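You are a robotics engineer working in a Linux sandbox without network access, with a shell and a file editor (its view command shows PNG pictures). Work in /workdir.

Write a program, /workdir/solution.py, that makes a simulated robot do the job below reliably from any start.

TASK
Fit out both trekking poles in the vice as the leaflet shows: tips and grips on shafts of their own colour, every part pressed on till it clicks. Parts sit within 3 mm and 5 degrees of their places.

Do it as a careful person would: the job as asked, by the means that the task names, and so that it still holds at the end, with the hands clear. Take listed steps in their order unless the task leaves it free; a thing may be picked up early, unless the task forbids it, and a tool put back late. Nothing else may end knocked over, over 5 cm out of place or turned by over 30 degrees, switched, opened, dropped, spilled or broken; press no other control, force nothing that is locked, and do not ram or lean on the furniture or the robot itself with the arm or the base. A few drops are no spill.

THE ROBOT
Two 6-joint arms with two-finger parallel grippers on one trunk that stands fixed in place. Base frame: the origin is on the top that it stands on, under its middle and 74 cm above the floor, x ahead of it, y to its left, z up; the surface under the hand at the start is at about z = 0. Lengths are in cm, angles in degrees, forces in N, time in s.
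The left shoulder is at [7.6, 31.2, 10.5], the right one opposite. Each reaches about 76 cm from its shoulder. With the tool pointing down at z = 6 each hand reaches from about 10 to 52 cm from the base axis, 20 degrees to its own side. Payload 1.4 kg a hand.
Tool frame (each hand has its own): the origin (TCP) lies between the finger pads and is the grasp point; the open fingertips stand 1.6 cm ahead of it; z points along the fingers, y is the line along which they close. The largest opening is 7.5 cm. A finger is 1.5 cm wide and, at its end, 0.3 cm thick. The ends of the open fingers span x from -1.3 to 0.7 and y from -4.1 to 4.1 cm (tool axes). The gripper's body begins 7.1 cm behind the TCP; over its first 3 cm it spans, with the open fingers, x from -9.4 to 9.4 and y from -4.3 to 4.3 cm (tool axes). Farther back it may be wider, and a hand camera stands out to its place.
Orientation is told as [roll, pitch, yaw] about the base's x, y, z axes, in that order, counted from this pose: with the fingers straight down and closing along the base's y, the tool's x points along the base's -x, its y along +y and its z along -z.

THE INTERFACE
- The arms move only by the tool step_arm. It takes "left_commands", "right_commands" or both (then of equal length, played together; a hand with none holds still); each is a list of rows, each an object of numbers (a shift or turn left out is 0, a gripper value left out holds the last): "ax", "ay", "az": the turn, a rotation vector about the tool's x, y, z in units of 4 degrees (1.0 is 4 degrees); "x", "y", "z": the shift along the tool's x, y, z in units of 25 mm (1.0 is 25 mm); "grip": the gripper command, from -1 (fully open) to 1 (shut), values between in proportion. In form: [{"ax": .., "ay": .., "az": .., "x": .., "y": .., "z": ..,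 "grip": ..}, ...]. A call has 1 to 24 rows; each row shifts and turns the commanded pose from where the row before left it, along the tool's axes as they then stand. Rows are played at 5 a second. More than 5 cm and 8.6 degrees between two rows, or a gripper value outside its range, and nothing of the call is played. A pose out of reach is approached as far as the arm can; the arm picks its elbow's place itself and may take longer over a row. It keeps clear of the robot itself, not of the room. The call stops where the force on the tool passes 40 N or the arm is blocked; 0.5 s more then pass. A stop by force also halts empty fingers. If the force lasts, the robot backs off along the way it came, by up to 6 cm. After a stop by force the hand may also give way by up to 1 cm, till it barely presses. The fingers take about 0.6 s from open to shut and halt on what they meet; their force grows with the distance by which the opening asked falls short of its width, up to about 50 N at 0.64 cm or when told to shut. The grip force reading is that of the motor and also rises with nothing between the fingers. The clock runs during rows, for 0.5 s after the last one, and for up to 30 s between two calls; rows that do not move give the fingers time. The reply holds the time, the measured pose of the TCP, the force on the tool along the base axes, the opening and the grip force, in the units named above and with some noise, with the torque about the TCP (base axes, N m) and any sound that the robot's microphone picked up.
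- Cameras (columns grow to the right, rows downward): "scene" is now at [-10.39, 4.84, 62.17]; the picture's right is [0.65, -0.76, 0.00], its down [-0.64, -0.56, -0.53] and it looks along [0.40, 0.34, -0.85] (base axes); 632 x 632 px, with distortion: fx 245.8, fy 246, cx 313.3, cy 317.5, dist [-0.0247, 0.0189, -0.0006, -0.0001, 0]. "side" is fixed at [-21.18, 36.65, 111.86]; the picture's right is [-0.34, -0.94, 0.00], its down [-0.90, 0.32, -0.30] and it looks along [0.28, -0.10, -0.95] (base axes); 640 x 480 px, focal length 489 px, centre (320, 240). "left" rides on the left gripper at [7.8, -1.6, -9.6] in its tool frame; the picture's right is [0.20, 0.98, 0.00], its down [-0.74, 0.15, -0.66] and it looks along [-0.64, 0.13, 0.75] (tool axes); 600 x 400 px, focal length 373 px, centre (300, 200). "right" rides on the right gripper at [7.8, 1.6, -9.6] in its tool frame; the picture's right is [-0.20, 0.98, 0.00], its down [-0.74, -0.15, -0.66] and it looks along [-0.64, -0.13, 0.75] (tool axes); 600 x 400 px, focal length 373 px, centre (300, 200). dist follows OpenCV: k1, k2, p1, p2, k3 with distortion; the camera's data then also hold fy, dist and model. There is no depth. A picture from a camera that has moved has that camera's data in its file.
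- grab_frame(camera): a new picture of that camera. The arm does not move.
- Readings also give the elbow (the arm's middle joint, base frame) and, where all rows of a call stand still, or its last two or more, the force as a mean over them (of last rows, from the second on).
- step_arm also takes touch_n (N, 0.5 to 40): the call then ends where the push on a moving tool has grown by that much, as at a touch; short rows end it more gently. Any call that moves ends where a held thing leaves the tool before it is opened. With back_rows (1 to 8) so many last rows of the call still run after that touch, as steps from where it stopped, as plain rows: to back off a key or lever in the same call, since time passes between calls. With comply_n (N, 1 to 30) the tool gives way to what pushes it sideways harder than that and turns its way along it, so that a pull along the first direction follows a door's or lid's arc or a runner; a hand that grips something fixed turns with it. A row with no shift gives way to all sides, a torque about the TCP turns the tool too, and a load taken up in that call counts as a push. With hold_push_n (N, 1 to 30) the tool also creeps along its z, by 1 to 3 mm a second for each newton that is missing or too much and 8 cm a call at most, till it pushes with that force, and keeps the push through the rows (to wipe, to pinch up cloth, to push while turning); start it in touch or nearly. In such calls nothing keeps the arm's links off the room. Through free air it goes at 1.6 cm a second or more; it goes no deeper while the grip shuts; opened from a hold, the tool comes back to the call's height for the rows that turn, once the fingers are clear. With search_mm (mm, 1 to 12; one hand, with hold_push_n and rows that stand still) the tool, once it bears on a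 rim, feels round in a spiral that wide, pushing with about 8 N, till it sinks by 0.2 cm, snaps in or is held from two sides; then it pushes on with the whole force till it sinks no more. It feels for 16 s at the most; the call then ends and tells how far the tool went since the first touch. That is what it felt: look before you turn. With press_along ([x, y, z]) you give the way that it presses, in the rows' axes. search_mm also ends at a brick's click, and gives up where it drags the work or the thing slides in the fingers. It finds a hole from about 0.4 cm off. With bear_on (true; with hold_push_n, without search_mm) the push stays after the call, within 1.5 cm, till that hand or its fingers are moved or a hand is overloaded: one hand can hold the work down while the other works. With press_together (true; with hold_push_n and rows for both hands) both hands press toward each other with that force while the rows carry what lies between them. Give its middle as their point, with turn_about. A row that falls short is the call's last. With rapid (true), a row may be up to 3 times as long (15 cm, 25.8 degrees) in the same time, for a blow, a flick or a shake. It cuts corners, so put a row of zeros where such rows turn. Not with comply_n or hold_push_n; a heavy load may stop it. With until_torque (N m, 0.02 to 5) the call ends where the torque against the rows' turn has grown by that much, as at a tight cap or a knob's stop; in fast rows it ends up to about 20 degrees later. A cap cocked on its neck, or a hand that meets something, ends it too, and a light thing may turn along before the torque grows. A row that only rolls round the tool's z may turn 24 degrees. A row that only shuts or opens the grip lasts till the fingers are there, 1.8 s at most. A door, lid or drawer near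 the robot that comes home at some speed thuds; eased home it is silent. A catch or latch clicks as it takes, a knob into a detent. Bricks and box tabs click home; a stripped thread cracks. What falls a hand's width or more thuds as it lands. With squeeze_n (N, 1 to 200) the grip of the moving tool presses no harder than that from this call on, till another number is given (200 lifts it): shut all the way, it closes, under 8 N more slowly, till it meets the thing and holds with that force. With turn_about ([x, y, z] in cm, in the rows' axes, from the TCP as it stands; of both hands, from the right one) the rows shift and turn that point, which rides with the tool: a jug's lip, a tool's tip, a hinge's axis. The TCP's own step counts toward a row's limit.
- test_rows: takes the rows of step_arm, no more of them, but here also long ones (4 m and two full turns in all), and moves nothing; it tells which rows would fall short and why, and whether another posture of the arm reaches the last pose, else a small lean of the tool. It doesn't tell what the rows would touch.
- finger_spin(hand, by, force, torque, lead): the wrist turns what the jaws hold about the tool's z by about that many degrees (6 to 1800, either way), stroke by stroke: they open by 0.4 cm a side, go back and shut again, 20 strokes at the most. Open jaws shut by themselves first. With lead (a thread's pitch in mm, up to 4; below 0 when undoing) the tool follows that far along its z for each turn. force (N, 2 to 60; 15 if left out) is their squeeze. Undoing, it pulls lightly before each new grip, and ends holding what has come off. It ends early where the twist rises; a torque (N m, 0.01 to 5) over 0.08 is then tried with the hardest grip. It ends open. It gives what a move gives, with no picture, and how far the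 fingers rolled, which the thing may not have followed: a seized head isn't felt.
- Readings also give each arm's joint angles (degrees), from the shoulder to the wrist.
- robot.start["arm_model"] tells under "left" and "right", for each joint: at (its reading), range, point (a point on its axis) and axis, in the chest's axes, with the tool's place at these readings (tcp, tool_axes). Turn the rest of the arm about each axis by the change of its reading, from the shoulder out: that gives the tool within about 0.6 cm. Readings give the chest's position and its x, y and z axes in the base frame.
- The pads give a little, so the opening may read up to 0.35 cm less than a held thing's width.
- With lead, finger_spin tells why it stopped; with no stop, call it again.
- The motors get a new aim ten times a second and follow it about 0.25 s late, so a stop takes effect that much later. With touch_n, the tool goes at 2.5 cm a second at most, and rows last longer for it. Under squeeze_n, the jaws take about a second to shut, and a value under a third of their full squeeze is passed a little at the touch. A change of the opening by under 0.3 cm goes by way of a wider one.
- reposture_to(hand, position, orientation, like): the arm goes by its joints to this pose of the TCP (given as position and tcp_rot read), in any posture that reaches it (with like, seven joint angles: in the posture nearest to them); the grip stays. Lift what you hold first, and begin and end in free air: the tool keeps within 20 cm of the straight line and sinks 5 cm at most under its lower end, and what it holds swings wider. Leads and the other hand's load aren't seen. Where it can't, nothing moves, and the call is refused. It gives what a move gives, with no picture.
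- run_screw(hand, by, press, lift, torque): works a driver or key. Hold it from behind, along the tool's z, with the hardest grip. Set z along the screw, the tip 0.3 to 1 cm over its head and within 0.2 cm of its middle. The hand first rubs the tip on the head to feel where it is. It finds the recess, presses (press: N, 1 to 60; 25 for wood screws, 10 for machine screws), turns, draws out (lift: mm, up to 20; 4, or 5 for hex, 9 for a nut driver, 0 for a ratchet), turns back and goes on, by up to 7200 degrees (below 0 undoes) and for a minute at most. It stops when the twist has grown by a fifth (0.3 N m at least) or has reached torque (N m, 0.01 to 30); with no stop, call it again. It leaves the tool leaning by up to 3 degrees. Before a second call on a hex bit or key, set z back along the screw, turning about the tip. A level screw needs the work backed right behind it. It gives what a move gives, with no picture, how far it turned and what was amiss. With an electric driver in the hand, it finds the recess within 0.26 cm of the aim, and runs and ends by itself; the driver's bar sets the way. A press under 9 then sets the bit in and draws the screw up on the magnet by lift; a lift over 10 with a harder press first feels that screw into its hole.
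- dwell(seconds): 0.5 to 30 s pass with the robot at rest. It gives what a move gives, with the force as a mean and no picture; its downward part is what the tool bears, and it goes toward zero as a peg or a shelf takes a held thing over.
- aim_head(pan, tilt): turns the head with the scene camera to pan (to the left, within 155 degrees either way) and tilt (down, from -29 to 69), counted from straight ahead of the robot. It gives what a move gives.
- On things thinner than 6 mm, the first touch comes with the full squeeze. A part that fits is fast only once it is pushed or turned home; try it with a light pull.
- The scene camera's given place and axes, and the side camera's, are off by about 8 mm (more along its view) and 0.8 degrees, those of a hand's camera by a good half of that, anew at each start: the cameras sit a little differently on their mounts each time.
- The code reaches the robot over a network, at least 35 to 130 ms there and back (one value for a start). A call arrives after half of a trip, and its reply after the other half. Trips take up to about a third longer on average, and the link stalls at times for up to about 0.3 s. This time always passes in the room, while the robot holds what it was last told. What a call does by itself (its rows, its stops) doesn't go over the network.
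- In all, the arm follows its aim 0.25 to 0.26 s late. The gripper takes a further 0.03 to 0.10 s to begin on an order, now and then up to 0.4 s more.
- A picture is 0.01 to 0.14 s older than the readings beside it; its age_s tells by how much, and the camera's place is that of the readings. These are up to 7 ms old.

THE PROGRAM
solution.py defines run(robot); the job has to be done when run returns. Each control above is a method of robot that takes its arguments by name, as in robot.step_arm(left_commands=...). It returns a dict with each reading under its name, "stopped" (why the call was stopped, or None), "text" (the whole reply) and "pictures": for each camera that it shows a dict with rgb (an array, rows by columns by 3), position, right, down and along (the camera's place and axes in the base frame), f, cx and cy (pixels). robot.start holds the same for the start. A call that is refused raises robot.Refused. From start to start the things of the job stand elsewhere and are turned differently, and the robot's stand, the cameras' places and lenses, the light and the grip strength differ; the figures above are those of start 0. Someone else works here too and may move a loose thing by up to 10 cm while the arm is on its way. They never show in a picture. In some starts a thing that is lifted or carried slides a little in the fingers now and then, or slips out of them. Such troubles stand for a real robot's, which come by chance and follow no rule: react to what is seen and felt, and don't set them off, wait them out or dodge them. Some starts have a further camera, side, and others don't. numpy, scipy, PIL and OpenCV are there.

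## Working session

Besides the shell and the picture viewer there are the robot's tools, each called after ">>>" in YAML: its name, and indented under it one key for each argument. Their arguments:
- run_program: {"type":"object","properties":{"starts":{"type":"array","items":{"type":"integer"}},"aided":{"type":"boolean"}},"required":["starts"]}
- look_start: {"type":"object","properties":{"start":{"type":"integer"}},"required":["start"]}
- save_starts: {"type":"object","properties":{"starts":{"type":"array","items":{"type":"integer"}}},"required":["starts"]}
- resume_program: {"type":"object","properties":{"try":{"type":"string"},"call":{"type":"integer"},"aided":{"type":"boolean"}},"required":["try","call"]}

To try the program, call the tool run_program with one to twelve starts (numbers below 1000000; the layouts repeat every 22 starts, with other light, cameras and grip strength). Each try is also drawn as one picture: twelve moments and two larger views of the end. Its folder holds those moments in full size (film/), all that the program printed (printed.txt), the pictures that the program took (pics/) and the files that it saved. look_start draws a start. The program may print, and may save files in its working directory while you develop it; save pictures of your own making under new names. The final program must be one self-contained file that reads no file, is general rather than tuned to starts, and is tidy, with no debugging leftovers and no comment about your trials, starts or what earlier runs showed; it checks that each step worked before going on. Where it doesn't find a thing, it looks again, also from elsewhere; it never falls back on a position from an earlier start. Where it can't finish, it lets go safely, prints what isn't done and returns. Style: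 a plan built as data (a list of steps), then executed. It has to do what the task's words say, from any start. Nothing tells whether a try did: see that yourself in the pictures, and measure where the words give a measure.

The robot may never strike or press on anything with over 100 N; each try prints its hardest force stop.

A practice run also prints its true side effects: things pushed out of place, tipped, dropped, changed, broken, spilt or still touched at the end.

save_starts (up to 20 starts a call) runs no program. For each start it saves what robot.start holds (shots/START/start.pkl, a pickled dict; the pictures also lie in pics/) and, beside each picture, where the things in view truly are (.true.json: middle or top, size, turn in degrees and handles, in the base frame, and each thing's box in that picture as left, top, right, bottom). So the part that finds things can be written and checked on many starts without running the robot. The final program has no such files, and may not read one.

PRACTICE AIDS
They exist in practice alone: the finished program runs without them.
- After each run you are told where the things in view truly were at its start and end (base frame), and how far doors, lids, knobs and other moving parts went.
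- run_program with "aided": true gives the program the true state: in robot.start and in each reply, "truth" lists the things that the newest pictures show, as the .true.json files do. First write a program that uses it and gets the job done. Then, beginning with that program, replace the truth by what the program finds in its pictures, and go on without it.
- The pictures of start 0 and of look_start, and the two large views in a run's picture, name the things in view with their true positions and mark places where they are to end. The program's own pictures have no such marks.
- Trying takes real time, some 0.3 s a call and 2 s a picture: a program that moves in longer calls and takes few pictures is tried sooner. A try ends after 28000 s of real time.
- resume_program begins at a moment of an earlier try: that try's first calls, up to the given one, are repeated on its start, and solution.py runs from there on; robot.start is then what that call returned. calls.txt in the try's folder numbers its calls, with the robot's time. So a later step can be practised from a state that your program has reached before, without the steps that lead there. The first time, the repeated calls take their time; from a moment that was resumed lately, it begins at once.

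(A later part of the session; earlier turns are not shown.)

View /workdir/dev/m0.png

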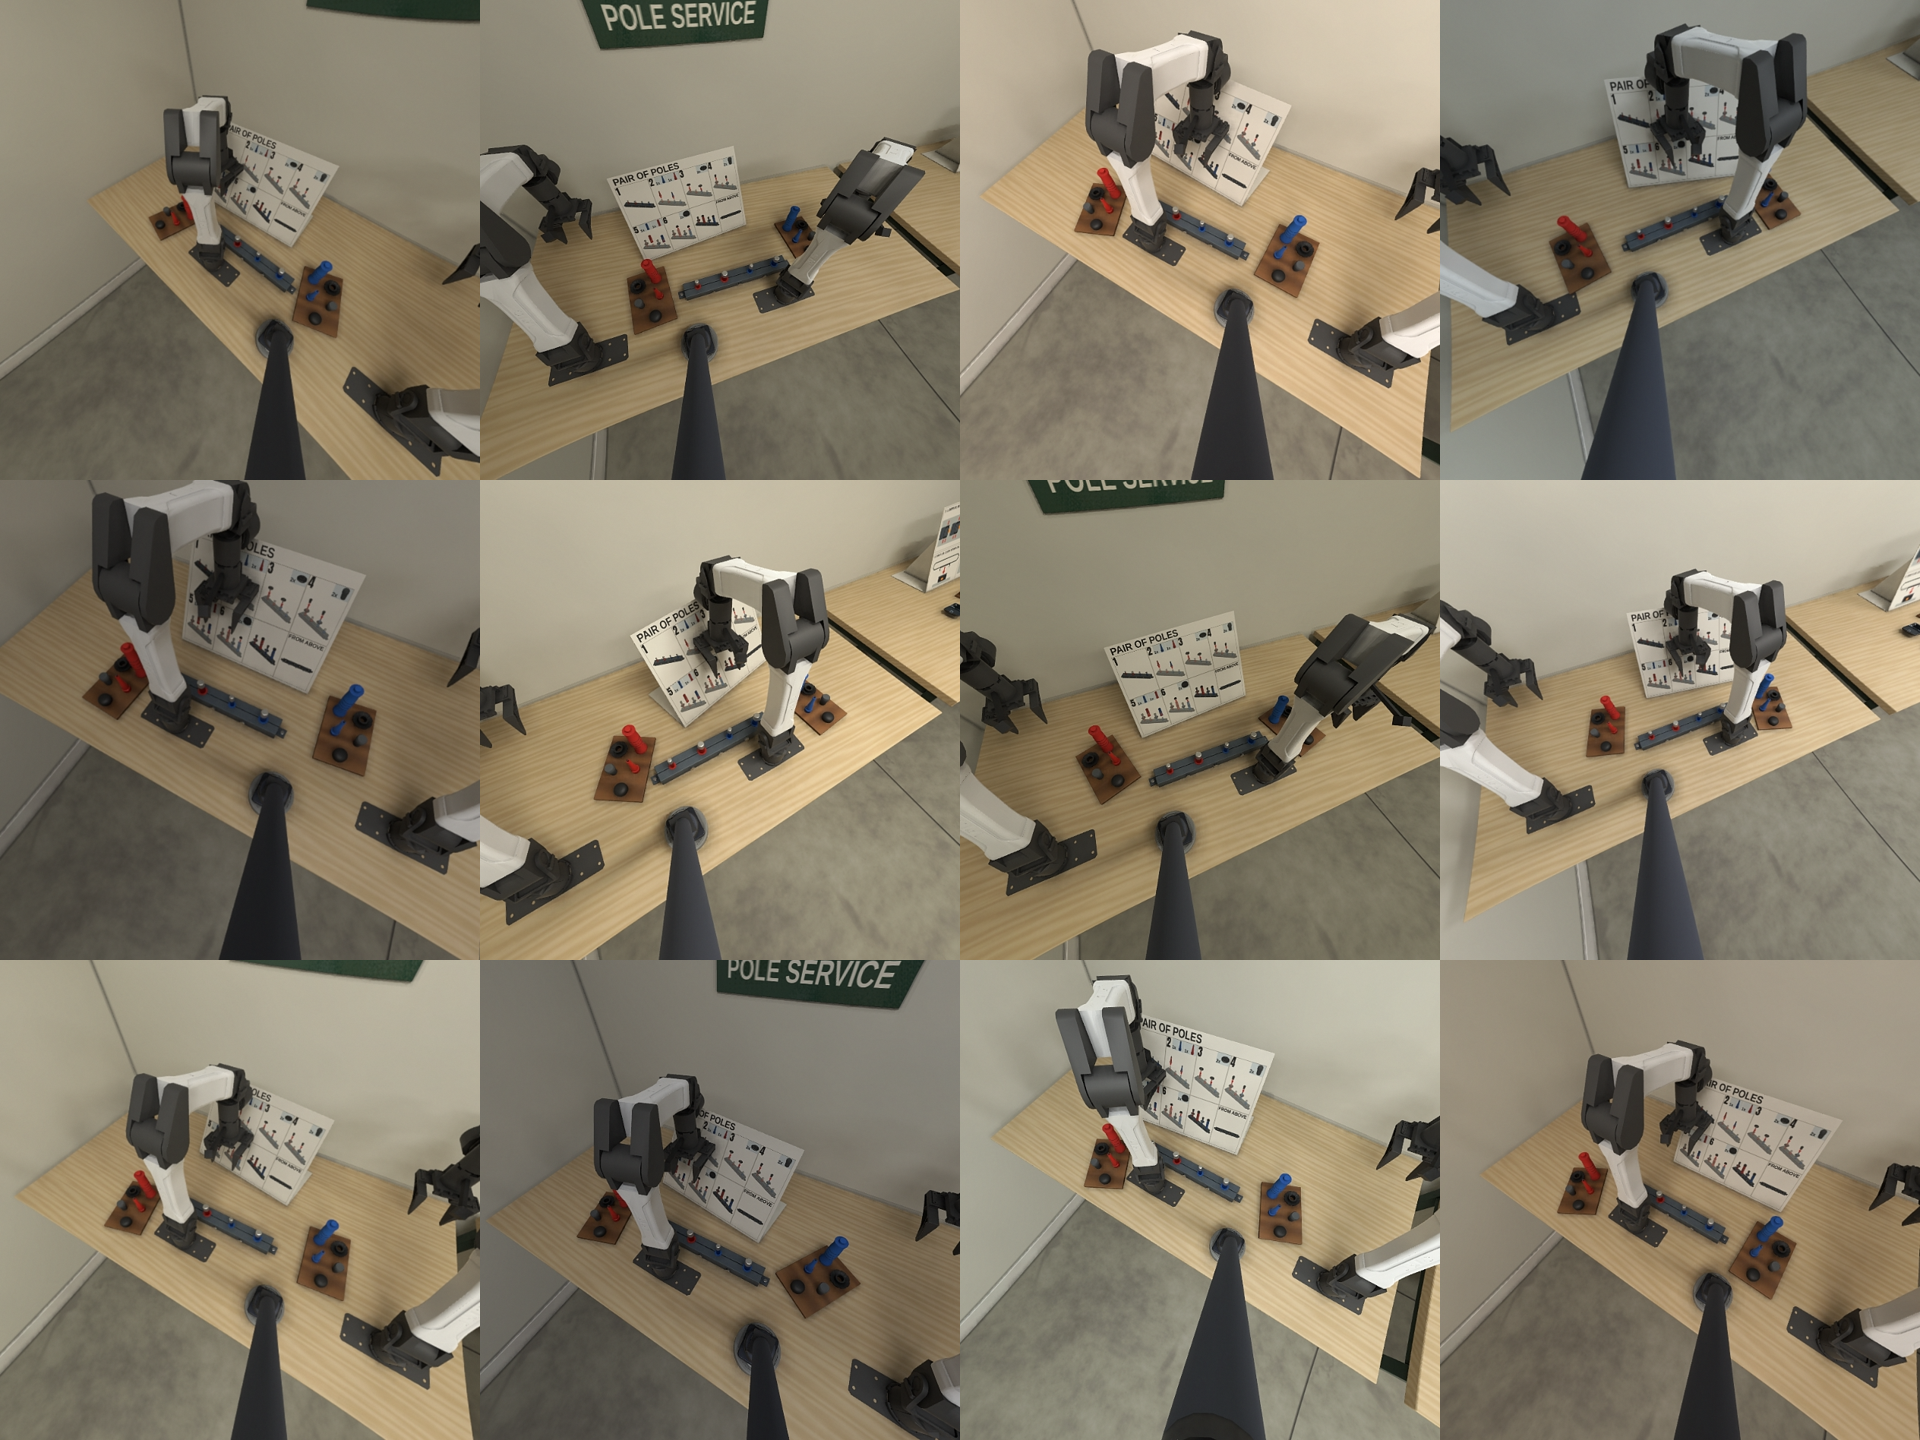

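View /workdir/dev/m1.png

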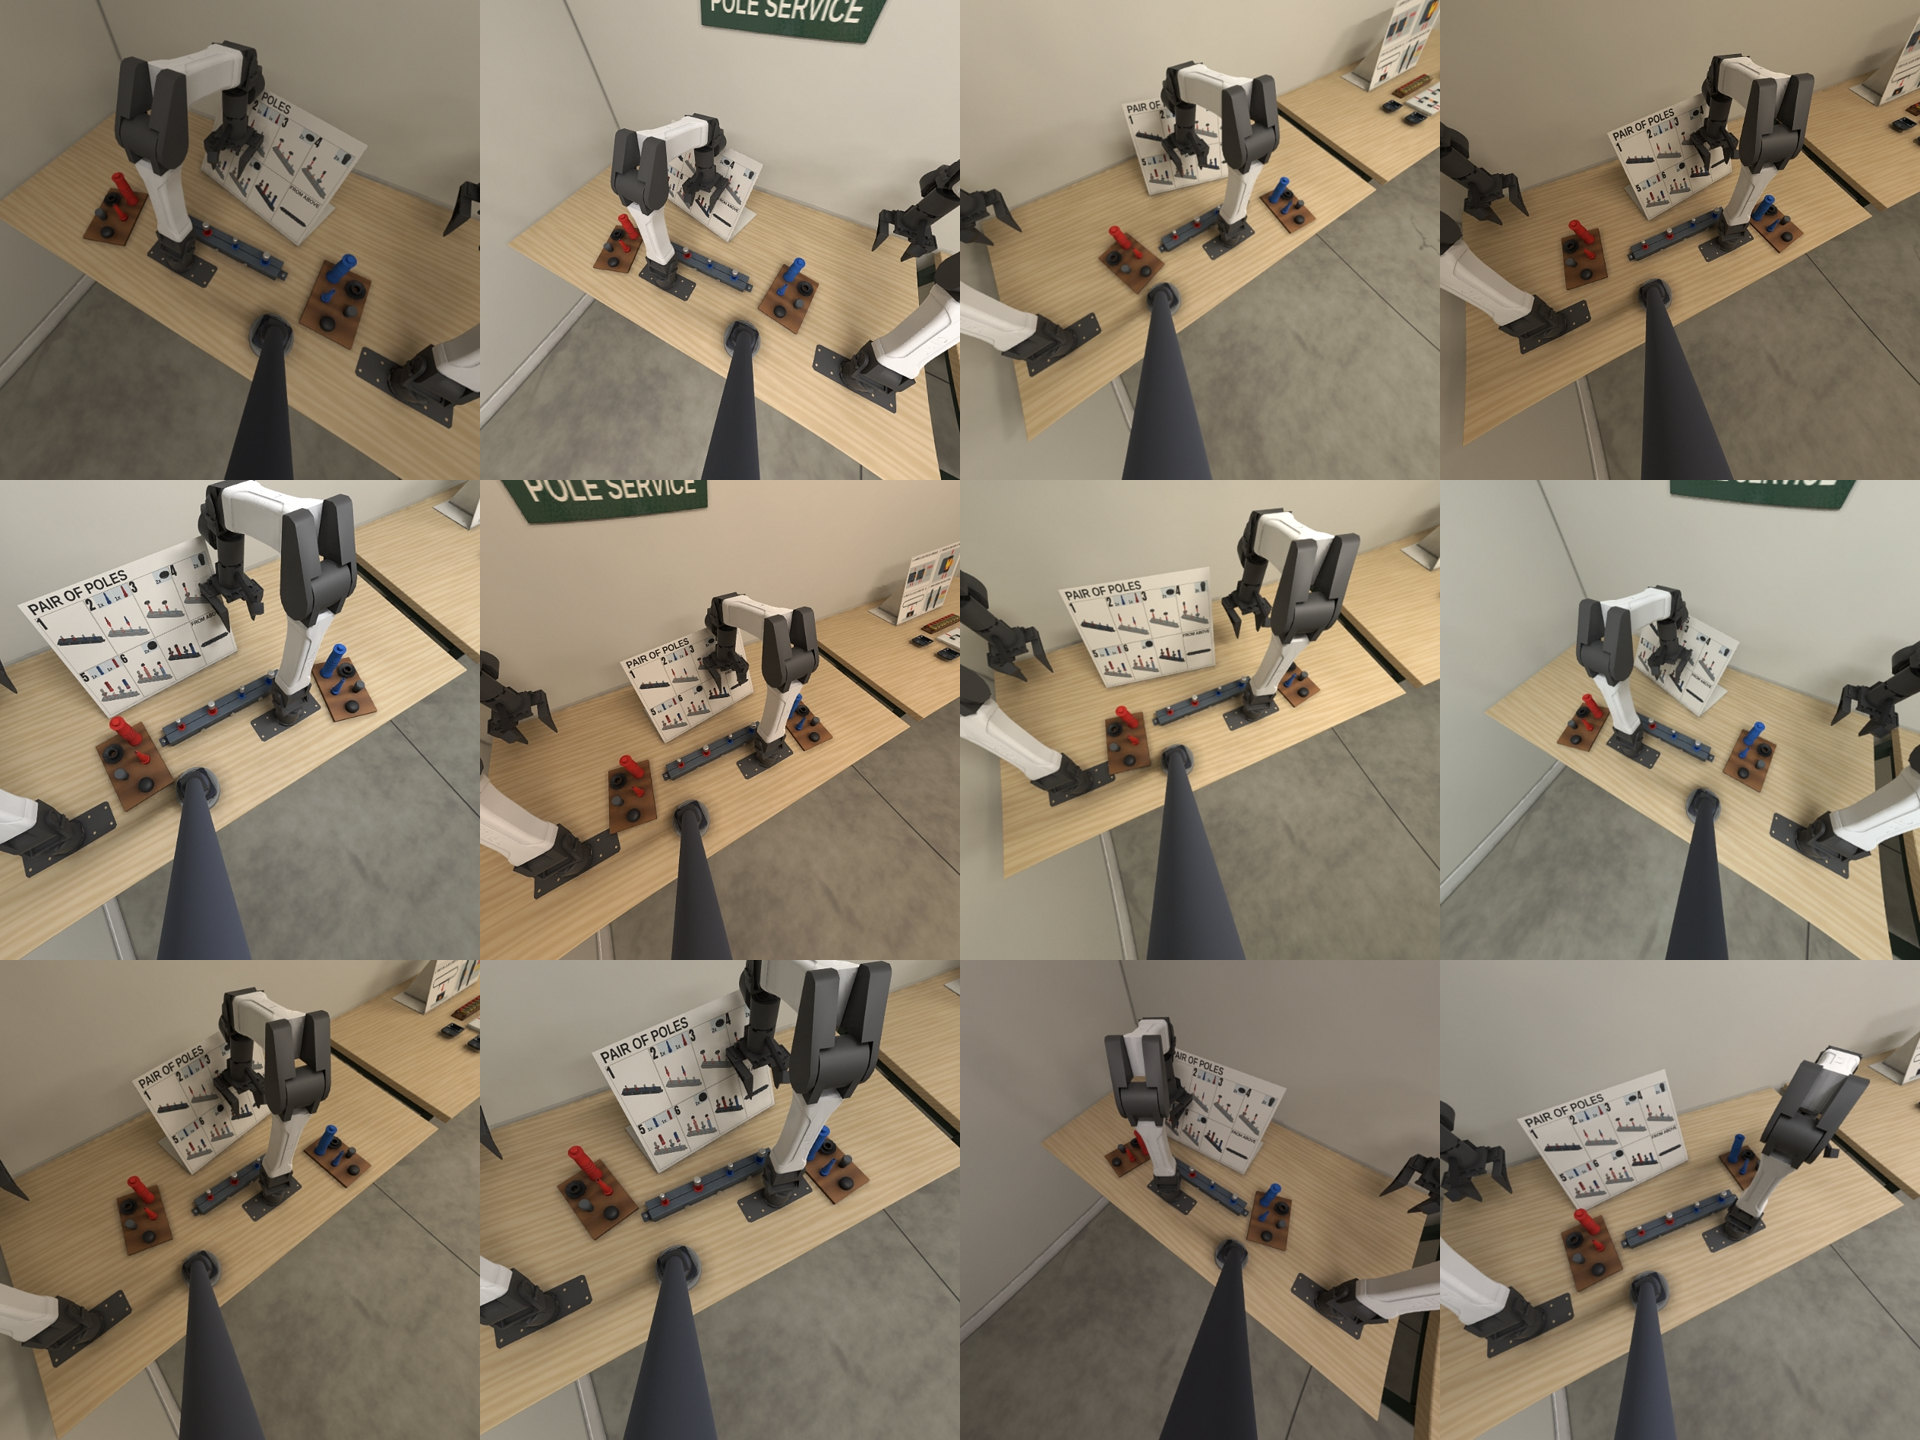

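```bash
cd /workdir; python3 - <<'E'
from PIL import Image
import json
W=Image.new('RGB',(4*480,6*320))
for s in range(22):
    import pickle
    d=pickle.load(open(f'shots/{s}/start.pkl','rb'))
    h='left' if d['head pan, tilt'][0]>0 else 'right'
    im=Image.open(f'/workdir/shots/{s}/pics/000_{h}.png').rotate(180)
    W.paste(im.resize((480,320)),((s%4)*480,(s//4)*320))
W.save(f'/workdir/dev/m0.png')
im=Image.open('shots/16/pics/000_scene.png').crop((10,60,340,320)).resize((1320,1040),Image.LANCZOS); im.save('dev/m1.png')
E
```

```text
(no output)
```

View /workdir/dev/m0.png

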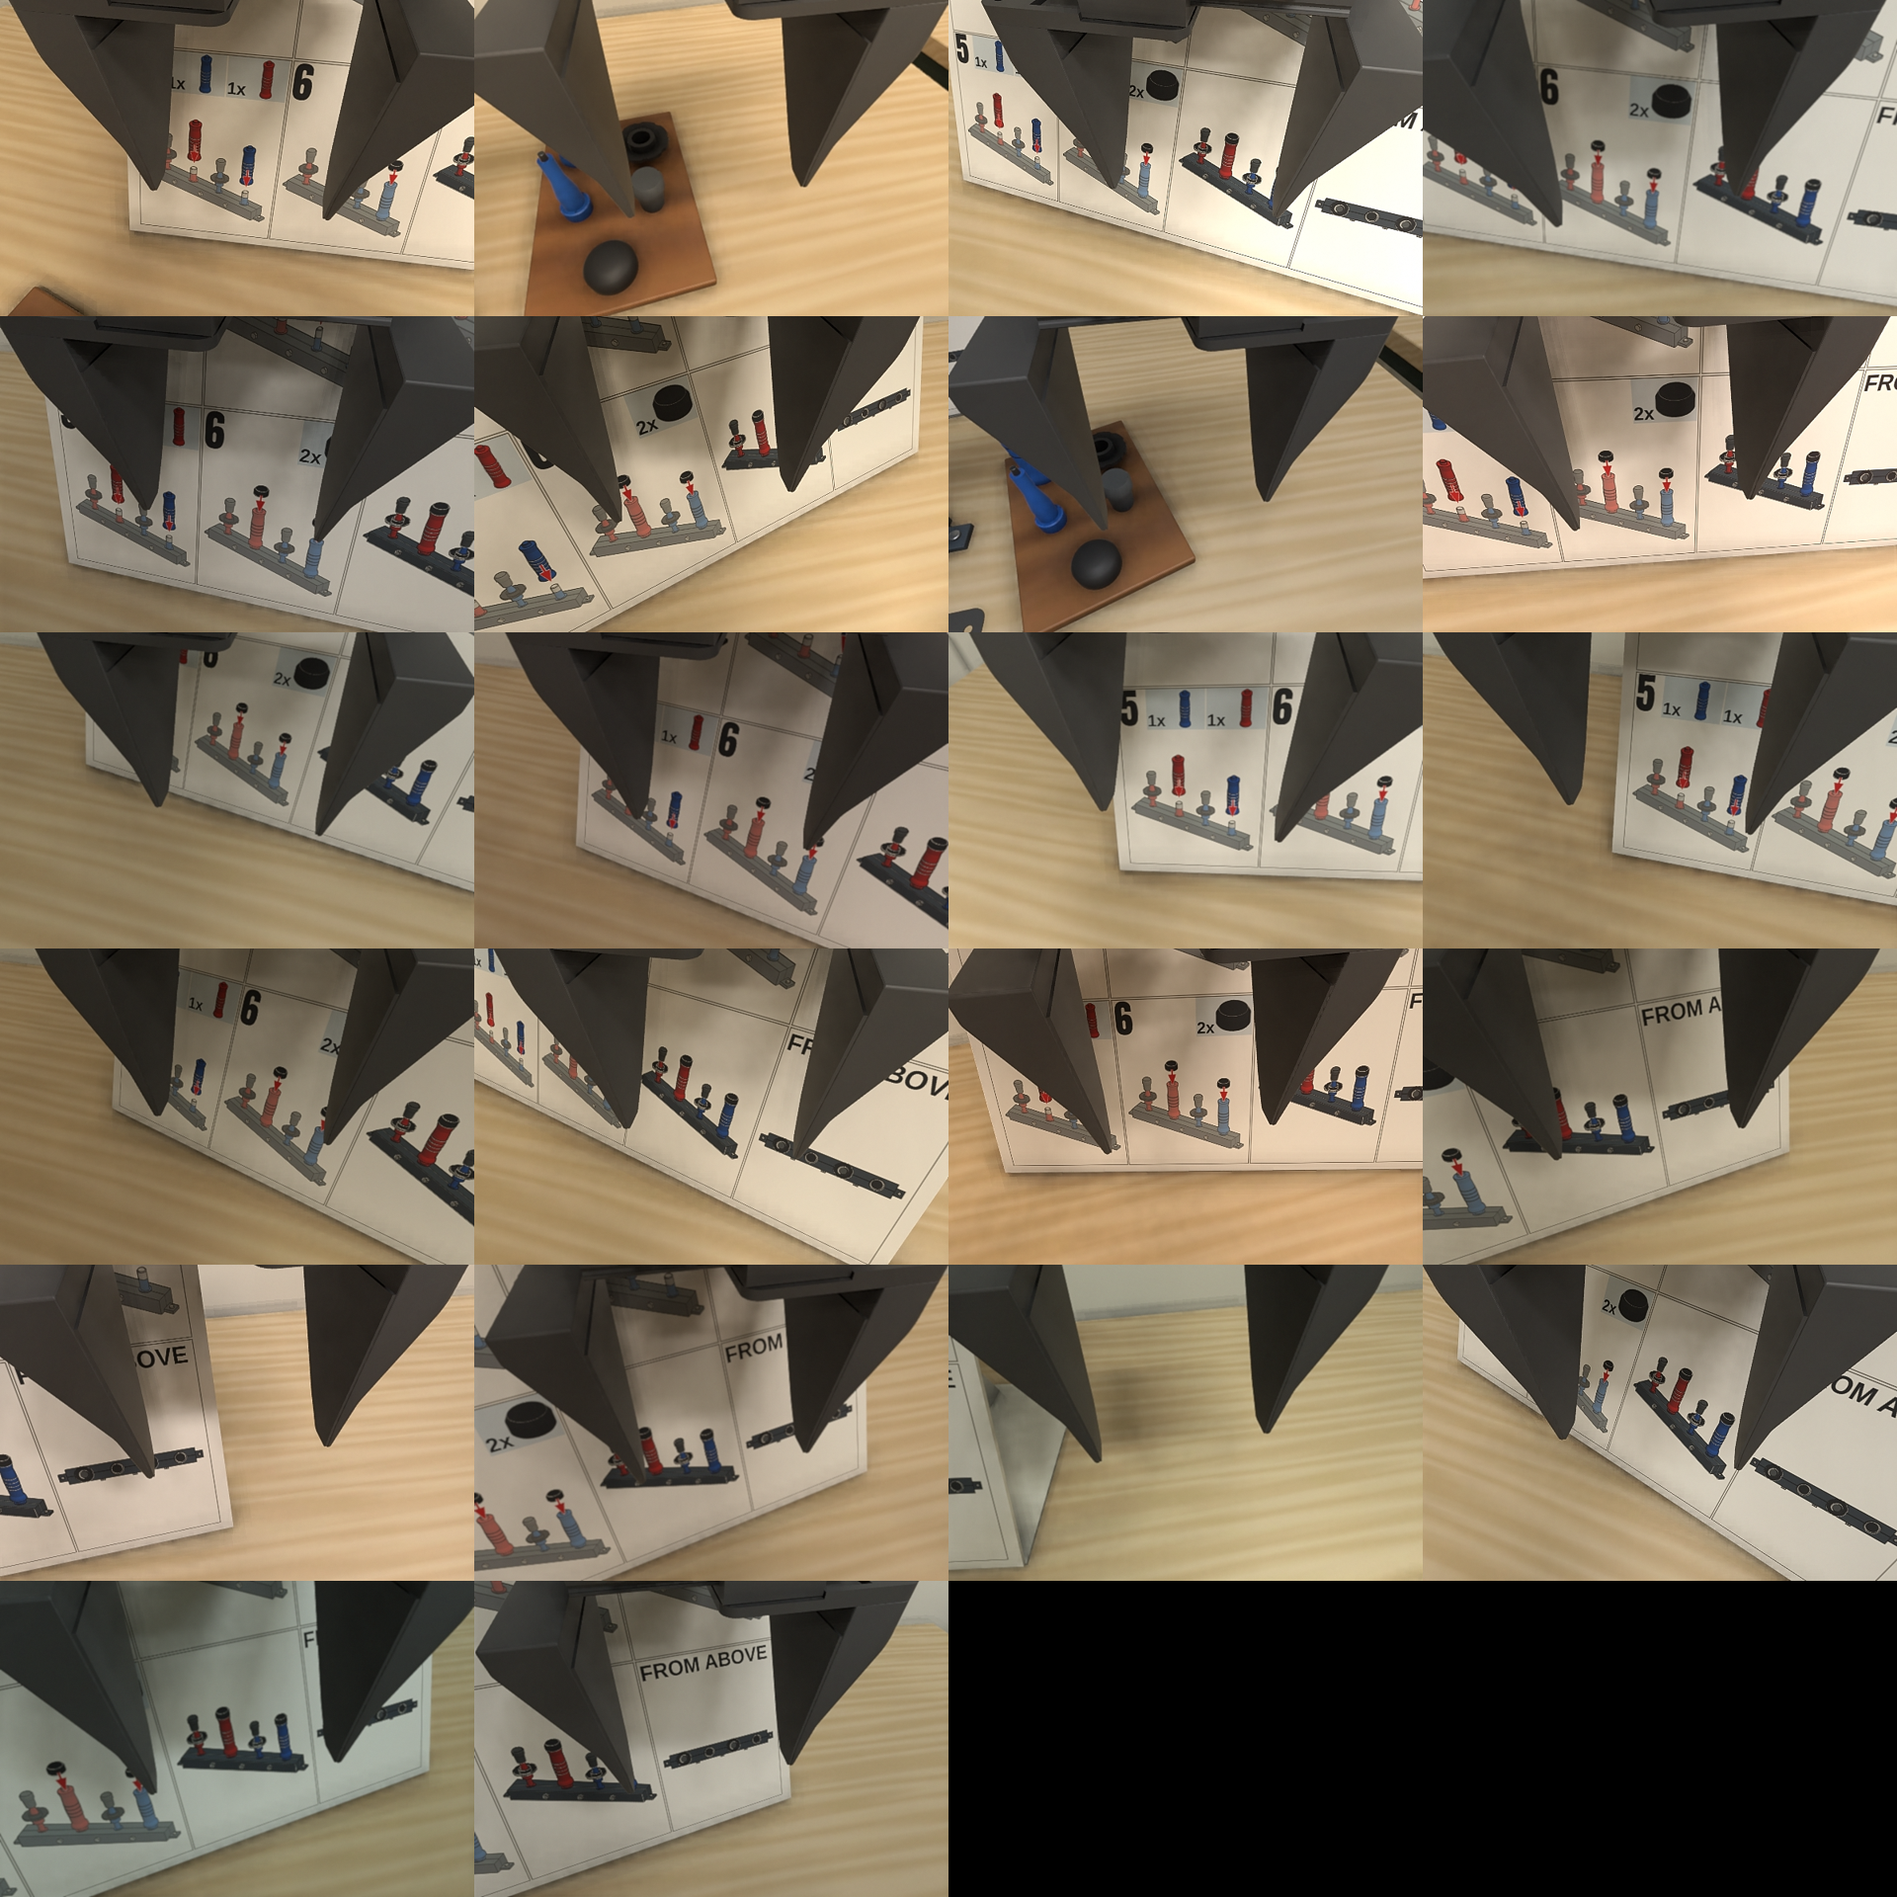

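View /workdir/dev/m1.png

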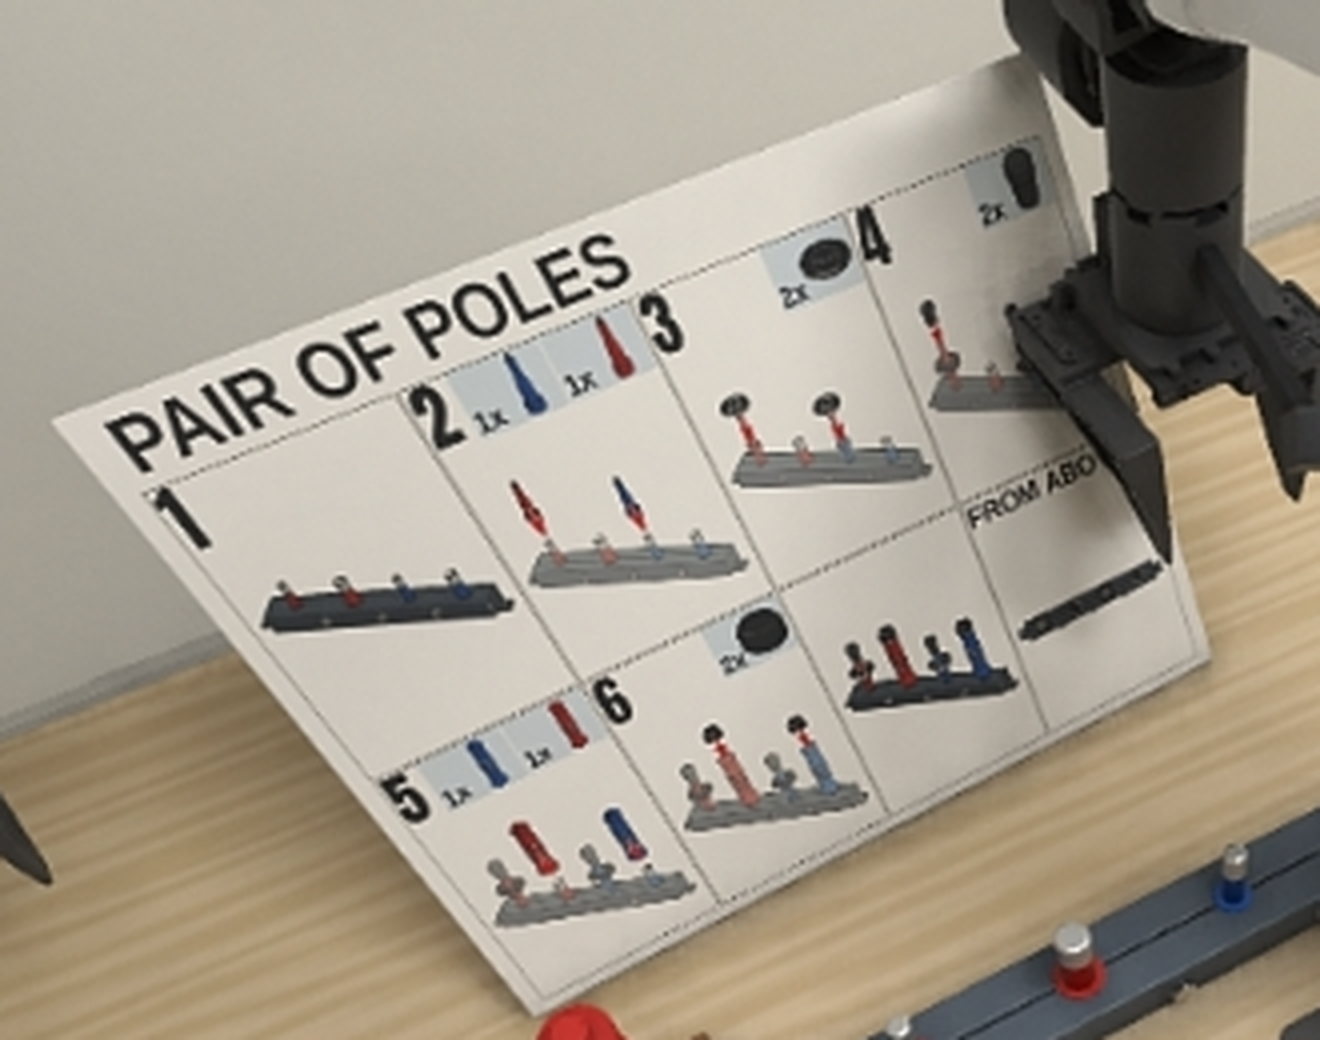

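```bash
cd /workdir; cat > solution.py <<'E'
import time, os, sys
import numpy as np
def show(tag,r):
    print('---',tag, {k:(list(v) if k=='pictures' else v) for k,v in r.items() if k not in('text','arm_model','truth')})
    print(r['text'])
def run(robot):
    print(os.getcwd(), sys.version, [a for a in dir(robot) if not a.startswith('_')])
    print(robot.start.get('truth'))
    t=time.time()
    r=robot.step_arm(left_commands=[{'z':0}]); show('zero',r); print(time.time()-t); t=time.time()
    r=robot.step_arm(left_commands=[{'z':0}]); print(r['left_position'],r['clock']); print(time.time()-t); t=time.time()
    r=robot.step_arm(left_commands=[{'z':-0.4}]); print(r['left_position'],r['clock']); print(time.time()-t); t=time.time()
    r=robot.step_arm(left_commands=[{'z':0}]*3); print(r['left_position'],r['clock']); print(time.time()-t); t=time.time()
    r=robot.step_arm(left_commands=[{'z':0.4}]); print(r['left_position'],r['clock']); print(time.time()-t); t=time.time()
    r=robot.test_rows(left_commands=[{'z':-4}]); show('test',r); print(time.time()-t); t=time.time()
    r=robot.grab_frame(camera='left'); show('grab',r); print(time.time()-t); t=time.time()
    r=robot.dwell(seconds=0.5); show('dwell',r); print(time.time()-t); t=time.time()
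    r=robot.aim_head(pan=-10,tilt=60); show('head',r); print(time.time()-t); t=time.time()
    for i in range(10):
        r=robot.step_arm(left_commands=[{'y':0.04}]); print(r['left_position'],r['left_tcp_rot'],r['left_force'],r['left_joint angles'],r['clock'])
    for i in range(10):
        r=robot.step_arm(left_commands=[{'y':-0.04}]); print(r['left_position'],r['left_tcp_rot'],r['left_force'],r['left_joint angles'],r['clock'])
E
```

```text
(no output)
```

>>> run_program:
  starts: [1]
  aided: true

```text
start 1: the program ran to its end; ended at 22 s after 29 calls; force stops 0; side effects: none; picture: runs/004_start1/film.png
truly, at the start (base frame, cm): red pole tip middle [17.3, 8.9, 4.6], turned -86.0 degrees; mud basket middle [22.4, 15.3, 1.8], turned -86.0 degrees; rubber foot middle [16.0, 14.8, 2.8], turned -86.0 degrees; red pole grip middle [23.8, 9.3, 7.0], turned -86.0 degrees; grip cap middle [11.4, 11.0, 2.0], turned -86.0 degrees; blue pole tip middle [23.5, -44.0, 4.6], turned -90.0 degrees; mud basket middle [29.0, -50.0, 1.8], turned -90.0 degrees; rubber foot middle [22.5, -50.0, 2.8], turned -90.0 degrees; blue pole grip middle [30.0, -44.0, 7.0], turned -90.0 degrees; grip cap middle [17.7, -46.5, 2.0], turned -90.0 degrees; right peg board middle [24.5, -47.0, 1.3], turned -90.0 degrees; left peg board middle [18.1, 12.0, 1.3], turned -86.0 degrees; leaflet middle [43.9, -7.2, 13.3], turned -83.0 degrees
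truly, at the end (base frame, cm): red pole tip middle [17.3, 8.9, 4.6], turned -86.0 degrees; mud basket middle [22.4, 15.3, 1.8], turned -86.0 degrees; rubber foot middle [16.0, 14.8, 2.8], turned -86.0 degrees; red pole grip middle [23.8, 9.3, 7.0], turned -86.0 degrees; grip cap middle [11.4, 11.0, 2.0], turned -86.0 degrees; blue pole tip middle [23.5, -44.0, 4.6], turned -90.0 degrees; mud basket middle [29.0, -50.0, 1.8], turned -90.0 degrees; rubber foot middle [22.5, -50.0, 2.8], turned -90.0 degrees; blue pole grip middle [30.0, -44.0, 7.0], turned -90.0 degrees; grip cap middle [17.7, -46.5, 2.0], turned -90.0 degrees; right peg board middle [24.5, -47.0, 1.3], turned -90.0 degrees; left peg board middle [18.1, 12.0, 1.3], turned -86.0 degrees; leaflet middle [43.9, -7.2, 13.3], turned -83.0 degrees
 [15.87, -53.91, 13.05]
right_tcp_rot: [-0.2, 0.2, -0.1]
right_force: [-1.1, -0.5, -1.5]
right_ft_torque: [-0.02, -0.01, -0.02]
right_gripper_width: 7.51
right_finger_force: 0.0
right_joint angles: [-59.0, 1.2, 0.0, 102.2, 76.5, 90.3, -58.8]
right_elbow: [7.39, -32.2, 36.89]
chest position: [0.0, 0.0, 10.51]
chest axes: [[1.0, 0.0, 0.0], [0.0, 1.0, 0.0], [0.0, 0.0, 1.0]]
head pan, tilt: [-10.0, 59.9]
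0.9019670486450195
[39.86, 29.84, 12.3] [-0.2, -0.1, 0.2] [-1.7, -0.2, -0.8] [0.2, 24.7, 0.0, 74.8, 80.3, 89.8, 0.3] 7.5
[39.85, 29.91, 12.31] [-0.2, -0.2, 0.2] [0.4, -0.1, 0.2] [0.1, 24.7, 0.0, 74.8, 80.3, 89.8, 0.3] 8.3
[39.84, 30.07, 12.32] [-0.2, -0.2, 0.2] [-0.3, -0.4, 0.0] [-0.2, 24.7, 0.0, 74.8, 80.3, 89.8, 0.1] 9.1
[39.85, 30.15, 12.27] [-0.2, -0.1, 0.2] [-2.1, -0.4, -1.6] [-0.3, 24.7, 0.0, 74.9, 80.3, 89.8, -0.1] 9.9
[39.86, 30.2, 12.27] [-0.2, -0.2, 0.3] [-0.7, -0.2, -1.1] [-0.4, 24.7, 0.0, 74.9, 80.2, 89.8, -0.1] 10.6
[39.88, 30.26, 12.28] [-0.2, -0.2, 0.3] [0.0, 0.1, -1.4] [-0.5, 24.7, 0.0, 74.9, 80.2, 89.8, -0.2] 11.4
[39.86, 30.33, 12.25] [-0.2, -0.2, 0.3] [-0.7, 0.7, -1.1] [-0.6, 24.7, 0.0, 74.9, 80.2, 89.8, -0.3] 12.2
[39.88, 30.46, 12.26] [-0.1, -0.2, 0.3] [-1.4, 0.2, -0.7] [-0.8, 24.7, 0.0, 74.9, 80.2, 89.8, -0.5] 13.0
[39.88, 30.53, 12.28] [-0.1, -0.2, 0.3] [-1.3, 0.6, -0.7] [-0.9, 24.7, 0.0, 74.9, 80.2, 89.9, -0.7] 13.8
[39.79, 30.73, 12.26] [-0.1, -0.1, 0.2] [-0.5, -0.4, 0.8] [-1.2, 24.6, 0.0, 75.1, 80.2, 89.9, -1.0] 14.5
[39.84, 30.62, 12.26] [-0.1, -0.1, 0.1] [-1.6, 0.1, -0.3] [-1.0, 24.6, 0.0, 75.0, 80.2, 89.9, -0.9] 15.3
[39.84, 30.62, 12.27] [-0.1, -0.2, 0.1] [-2.0, -0.5, -1.8] [-1.0, 24.6, 0.0, 75.0, 80.2, 89.9, -0.9] 16.1
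[39.89, 30.45, 12.24] [-0.1, -0.2, 0.0] [-2.3, -0.3, -0.8] [-0.8, 24.8, 0.0, 74.9, 80.1, 89.9, -0.8] 16.9
[39.87, 30.42, 12.27] [-0.1, -0.2, 0.0] [1.8, 1.1, 0.1] [-0.7, 24.7, 0.0, 74.9, 80.2, 89.8, -0.7] 17.6
[39.86, 30.32, 12.27] [-0.2, -0.2, 0.0] [1.9, 0.0, 0.5] [-0.6, 24.7, 0.0, 74.9, 80.2, 89.8, -0.6] 18.4
[39.88, 30.24, 12.26] [-0.2, -0.2, 0.0] [2.6, 0.6, 0.1] [-0.4, 24.7, 0.0, 74.9, 80.2, 89.8, -0.5] 19.2
[39.86, 30.05, 12.25] [-0.2, -0.2, 0.0] [2.4, 0.2, 0.8] [-0.2, 24.7, 0.0, 75.0, 80.2, 89.8, -0.2] 20.0
[39.85, 30.05, 12.25] [-0.2, -0.1, 0.0] [1.2, -0.2, -0.9] [-0.2, 24.7, 0.0, 75.0, 80.2, 89.8, -0.2] 20.7
[39.84, 29.89, 12.23] [-0.2, -0.1, 0.0] [-2.0, 1.0, -1.1] [0.1, 24.7, 0.0, 75.0, 80.2, 89.8, 0.1] 21.5
[39.83, 29.84, 12.2] [-0.2, -0.1, 0.0] [1.9, 0.8, 1.1] [0.2, 24.6, 0.0, 75.1, 80.1, 89.8, 0.2] 22.3
```

```bash
cd /workdir; ls -R runs/004_start1 | head -60; cut -c1-900 runs/004_start1/printed.txt | grep -v '^right_\|^left_\|^chest\|^head\|^clock' | head -40; head -20 runs/004_start1/calls.txt
```

```text
runs/004_start1:
calls.txt
film
film.png
pics
printed.txt
solution.py

runs/004_start1/film:
00_0s.png
01_0s.png
02_6s.png
03_6s.png
04_11s.png
05_11s.png
06_16s.png
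07_16s.png
08_22s.png
09_22s.png
10_22s.png
11_22s.png

runs/004_start1/pics:
000_left.json
000_left.png
000_right.json
000_right.png
000_scene.json
000_scene.png
000_side.json
000_side.png
007_left.json
007_left.png
/workdir/runs/004_start1 3.13.15 (main, Aug  5 2026, 12:25:43) [GCC 15.3.0] ['Refused', 'start']
[{'name': 'red pole tip', 'centre': [17.3, 8.9, 4.6], 'size': [2.3, 2.2, 7.2], 'yaw': -86.0, 'tilt': 0, 'foot_top_z': [1.0, 8.2]}, {'name': 'mud basket', 'centre': [22.4, 15.3, 1.8], 'size': [5.1, 4.8, 1.6], 'yaw': -86.0, 'tilt': 0, 'foot_top_z': [1.0, 2.6]}, {'name': 'rubber foot', 'centre': [16.0, 14.8, 2.8], 'size': [2.6, 2.6, 3.6], 'yaw': -86.0, 'tilt': 0, 'foot_top_z': [1.0, 4.6]}, {'name': 'red pole grip', 'centre': [23.8, 9.3, 7.0], 'size': [3.7, 3.5, 11.9], 'yaw': -86.0, 'tilt': 0, 'foot_top_z': [1.0, 12.9]}, {'name': 'grip cap', 'centre': [11.4, 11.0, 2.0], 'size': [3.6, 3.6, 2.0], 'yaw': -86.0, 'tilt': 0, 'foot_top_z': [1.0, 3.0]}, {'name': 'blue pole tip', 'centre': [23.5, -44.0, 4.6], 'size': [2.3, 2.2, 7.2], 'yaw': -90.0, 'tilt': 0, 'foot_top_z': [1.0, 8.2]}, {'name': 'mud basket', 'centre': [29.0, -50.0, 1.8], 'size': [5.1, 4.8, 1.6], 'yaw': -90.0, 'tilt': 0, 'foot_top_z': 
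--- zero {'stopped': None, 'clock': 0.8, 'left_position': [39.89, 29.76, 12.27], 'left_tcp_rot': [-0.2, -0.2, 0.1], 'left_force': [0.1, 0.3, 0.2], 'left_mean force': [0.13, -0.16, -0.08], 'left_ft_torque': [-0.01, 0.0, 0.04], 'left_gripper_width': 7.5, 'left_finger_force': 0.1, 'left_joint angles': [0.3, 24.7, 0.0, 74.9, 80.2, 89.8, 0.4], 'left_elbow': [19.13, 30.04, 34.31], 'right_position': [15.87, -53.91, 13.05], 'right_tcp_rot': [-0.2, 0.2, -0.2], 'right_force': [-0.1, -0.5, -0.6], 'right_mean force': [0.0, -0.19, 0.16], 'right_ft_torque': [-0.02, 0.01, 0.03], 'right_gripper_width': 7.51, 'right_finger_force': 0.1, 'right_joint angles': [-59.0, 1.2, 0.0, 102.2, 76.5, 90.3, -58.8], 'right_elbow': [7.39, -32.2, 36.89], "left joints allow a turn about the tool's z of": [120.0, -120.0], 'chest position': [0.0, 0.0, 10.51], 'chest axes': [[1.0, 0.0, 0.0], [0.0, 1.0, 0.0], [0.0, 0.0, 1.0]]
left joints allow a turn about the tool's z of: [120.0, -120.0]
0.4224834442138672
[39.89, 29.76, 12.27] 1.6
0.43407464027404785
[39.81, 29.76, 13.32] 2.4
0.361020565032959
[39.85, 29.75, 13.31] 3.6
0.4596724510192871
[39.83, 29.77, 12.27] 4.3
0.3847215175628662
--- test {'stopped': None, 'left hand would fall short': 'row 1 (row 1: joint 4 at its end (1 is at the shoulder); short by 6.9 cm and 0.0 degrees; no clear posture reaches the last pose from here; it does with the tool turned by [0.0, -15.0, 0.0] degrees about the base axes)', 'pictures': []}
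left hand would fall short: row 1 (row 1: joint 4 at its end (1 is at the shoulder); short by 6.9 cm and 0.0 degrees; no clear posture reaches the last pose from here; it does with the tool turned by [0.0, -15.0, 0.0] degrees about the base axes)
0.17935538291931152
--- grab {'stopped': None, 'taken': '', 'pictures': ['left']}
taken
0.6911680698394775
--- dwell {'stopped': None, 'clock': 5.6, 'left_position': [39.81, 29.79, 12.28], 'left_tcp_rot': [-0.2, -0.1, 0.1], 'left_force': [2.1, 0.2, 0.9], 'left_mean force': [1.85, -0.19, 0.46], 'left_ft_torque': [0.03, 0.01, -0.03], 'left_gripper_width': 7.5, 'left_finger_force': 0.2, 'left_joint angles': [0.2, 24.7, 0.0, 74.9, 80.3, 89.8, 0.3], 'left_elbow': [19.34, 29.76, 34.65], 'right_position': [15.87, -53.91, 13.05], 'right_tcp_rot': [-0.2, 0.2, -0.1], 'right_force': [0.5, -0.1, 0.2], 'right_mean force': [-0.05, 0.21, 0.08], 'right_ft_torque': [0.02, 0.02, 0.0], 'right_gripper_width': 7.51, 'right_finger_force': 0.0, 'right_joint angles': [-59.0, 1.2, 0.0, 102.2, 76.5, 90.3, -58.8], 'right_elbow': [7.39, -32.2, 36.89], 'chest position': [0.0, 0.0, 10.51], 'chest axes': [[1.0, 0.0, 0.0], [0.0, 1.0, 0.0], [0.0, 0.0, 1.0]], 'head pan, tilt': [-17.5, 56.5], 'pictures': []}
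0.5794036388397217
--- head {'stopped': None, 'clock': 6.8, 'left_position': [39.8, 29.79, 12.28], 'left_tcp_rot': [-0.2, -0.1, 0.1], 'left_force': [1.4, -0.5, 0.0], 'left_ft_torque': [-0.02, 0.02, 0.05], 'left_gripper_width': 7.5, 'left_finger_force': 0.2, 'left_joint angles': [0.2, 24.7, 0.0, 74.9, 80.3, 89.8, 0.3], 'left_elbow': [19.34, 29.76, 34.65], 'right_position': [15.87, -53.91, 13.05], 'right_tcp_rot': [-0.2, 0.2, -0.1], 'right_force': [-1.1, -0.5, -1.5], 'right_ft_torque': [-0.02, -0.01, -0.02], 'right_gripper_width': 7.51, 'right_finger_force': 0.0, 'right_joint angles': [-59.0, 1.2, 0.0, 102.2, 76.5, 90.3, -58.8], 'right_elbow': [7.39, -32.2, 36.89], 'chest position': [0.0, 0.0, 10.51], 'chest axes': [[1.0, 0.0, 0.0], [0.0, 1.0, 0.0], [0.0, 0.0, 1.0]], 'head pan, tilt': [-10.0, 59.9], 'pictures': []}
0.9019670486450195
[39.86, 29.84, 12.3] [-0.2, -0.1, 0.2] [-1.7, -0.2, -0.8] [0.2, 24.7, 0.0, 74.8, 80.3, 89.8, 0.3] 7.5
[39.85, 29.91, 12.31] [-0.2, -0.2, 0.2] [0.4, -0.1, 0.2] [0.1, 24.7, 0.0, 74.8, 80.3, 89.8, 0.3] 8.3
[39.84, 30.07, 12.32] [-0.2, -0.2, 0.2] [-0.3, -0.4, 0.0] [-0.2, 24.7, 0.0, 74.8, 80.3, 89.8, 0.1] 9.1
[39.85, 30.15, 12.27] [-0.2, -0.1, 0.2] [-2.1, -0.4, -1.6] [-0.3, 24.7, 0.0, 74.9, 80.3, 89.8, -0.1] 9.9
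[39.86, 30.2, 12.27] [-0.2, -0.2, 0.3] [-0.7, -0.2, -1.1] [-0.4, 24.7, 0.0, 74.9, 80.2, 89.8, -0.1] 10.6
[39.88, 30.26, 12.28] [-0.2, -0.2, 0.3] [0.0, 0.1, -1.4] [-0.5, 24.7, 0.0, 74.9, 80.2, 89.8, -0.2] 11.4
[39.86, 30.33, 12.25] [-0.2, -0.2, 0.3] [-0.7, 0.7, -1.1] [-0.6, 24.7, 0.0, 74.9, 80.2, 89.8, -0.3] 12.2
[39.88, 30.46, 12.26] [-0.1, -0.2, 0.3] [-1.4, 0.2, -0.7] [-0.8, 24.7, 0.0, 74.9, 80.2, 89.8, -0.5] 13.0
[39.88, 30.53, 12.28] [-0.1, -0.2, 0.3] [-1.3, 0.6, -0.7] [-0.9, 24.7, 0.0, 74.9, 80.2, 89.9, -0.7] 13.8
[39.79, 30.73, 12.26] [-0.1, -0.1, 0.2] [-0.5, -0.4, 0.8] [-1.2, 24.6, 0.0, 75.1, 80.2, 89.9, -1.0] 14.5
[39.84, 30.62, 12.26] [-0.1, -0.1, 0.1] [-1.6, 0.1, -0.3] [-1.0, 24.6, 0.0, 75.0, 80.2, 89.9, -0.9] 15.3
[39.84, 30.62, 12.27] [-0.1, -0.2, 0.1] [-2.0, -0.5, -1.8] [-1.0, 24.6, 0.0, 75.0, 80.2, 89.9, -0.9] 16.1
[39.89, 30.45, 12.24] [-0.1, -0.2, 0.0] [-2.3, -0.3, -0.8] [-0.8, 24.8, 0.0, 74.9, 80.1, 89.9, -0.8] 16.9
[39.87, 30.42, 12.27] [-0.1, -0.2, 0.0] [1.8, 1.1, 0.1] [-0.7, 24.7, 0.0, 74.9, 80.2, 89.8, -0.7] 17.6
[39.86, 30.32, 12.27] [-0.2, -0.2, 0.0] [1.9, 0.0, 0.5] [-0.6, 24.7, 0.0, 74.9, 80.2, 89.8, -0.6] 18.4
[39.88, 30.24, 12.26] [-0.2, -0.2, 0.0] [2.6, 0.6, 0.1] [-0.4, 24.7, 0.0, 74.9, 80.2, 89.8, -0.5] 19.2
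[39.86, 30.05, 12.25] [-0.2, -0.2, 0.0] [2.4, 0.2, 0.8] [-0.2, 24.7, 0.0, 75.0, 80.2, 89.8, -0.2] 20.0
1 0.8 s step_arm
2 1.6 s step_arm
3 2.4 s step_arm
4 3.6 s step_arm
5 4.3 s step_arm
6 4.4 s test_rows
7 4.5 s grab_frame
8 5.6 s dwell
9 6.8 s aim_head
10 7.5 s step_arm
11 8.3 s step_arm
12 9.1 s step_arm
13 9.9 s step_arm
14 10.6 s step_arm
15 11.4 s step_arm
16 12.2 s step_arm
17 13.0 s step_arm
18 13.8 s step_arm
19 14.5 s step_arm
20 15.3 s step_arm
```

```bash
cd /workdir; python3 - <<'E'
from PIL import Image
W=Image.new('RGB',(1800,1200))
W.paste(Image.open('shots/1/pics/000_side.png').crop((420,0,620,150)).resize((800,600),Image.LANCZOS),(0,0))
W.paste(Image.open('shots/16/pics/000_scene.png').crop((240,30,440,220)).resize((630,600),Image.LANCZOS),(800,0))
W.paste(Image.open('shots/18/pics/000_scene.png').crop((0,100,170,270)).resize((600,600),Image.LANCZOS),(0,600))
W.paste(Image.open('shots/13/pics/000_scene.png').crop((462,180,632,350)).resize((600,600),Image.LANCZOS),(600,600))
W.paste(Image.open('shots/1/pics/000_side.png').crop((150,320,320,480)).resize((600,600),Image.LANCZOS),(1200,600))
W.save('dev/m0.png')
E
```

```text
(no output)
```

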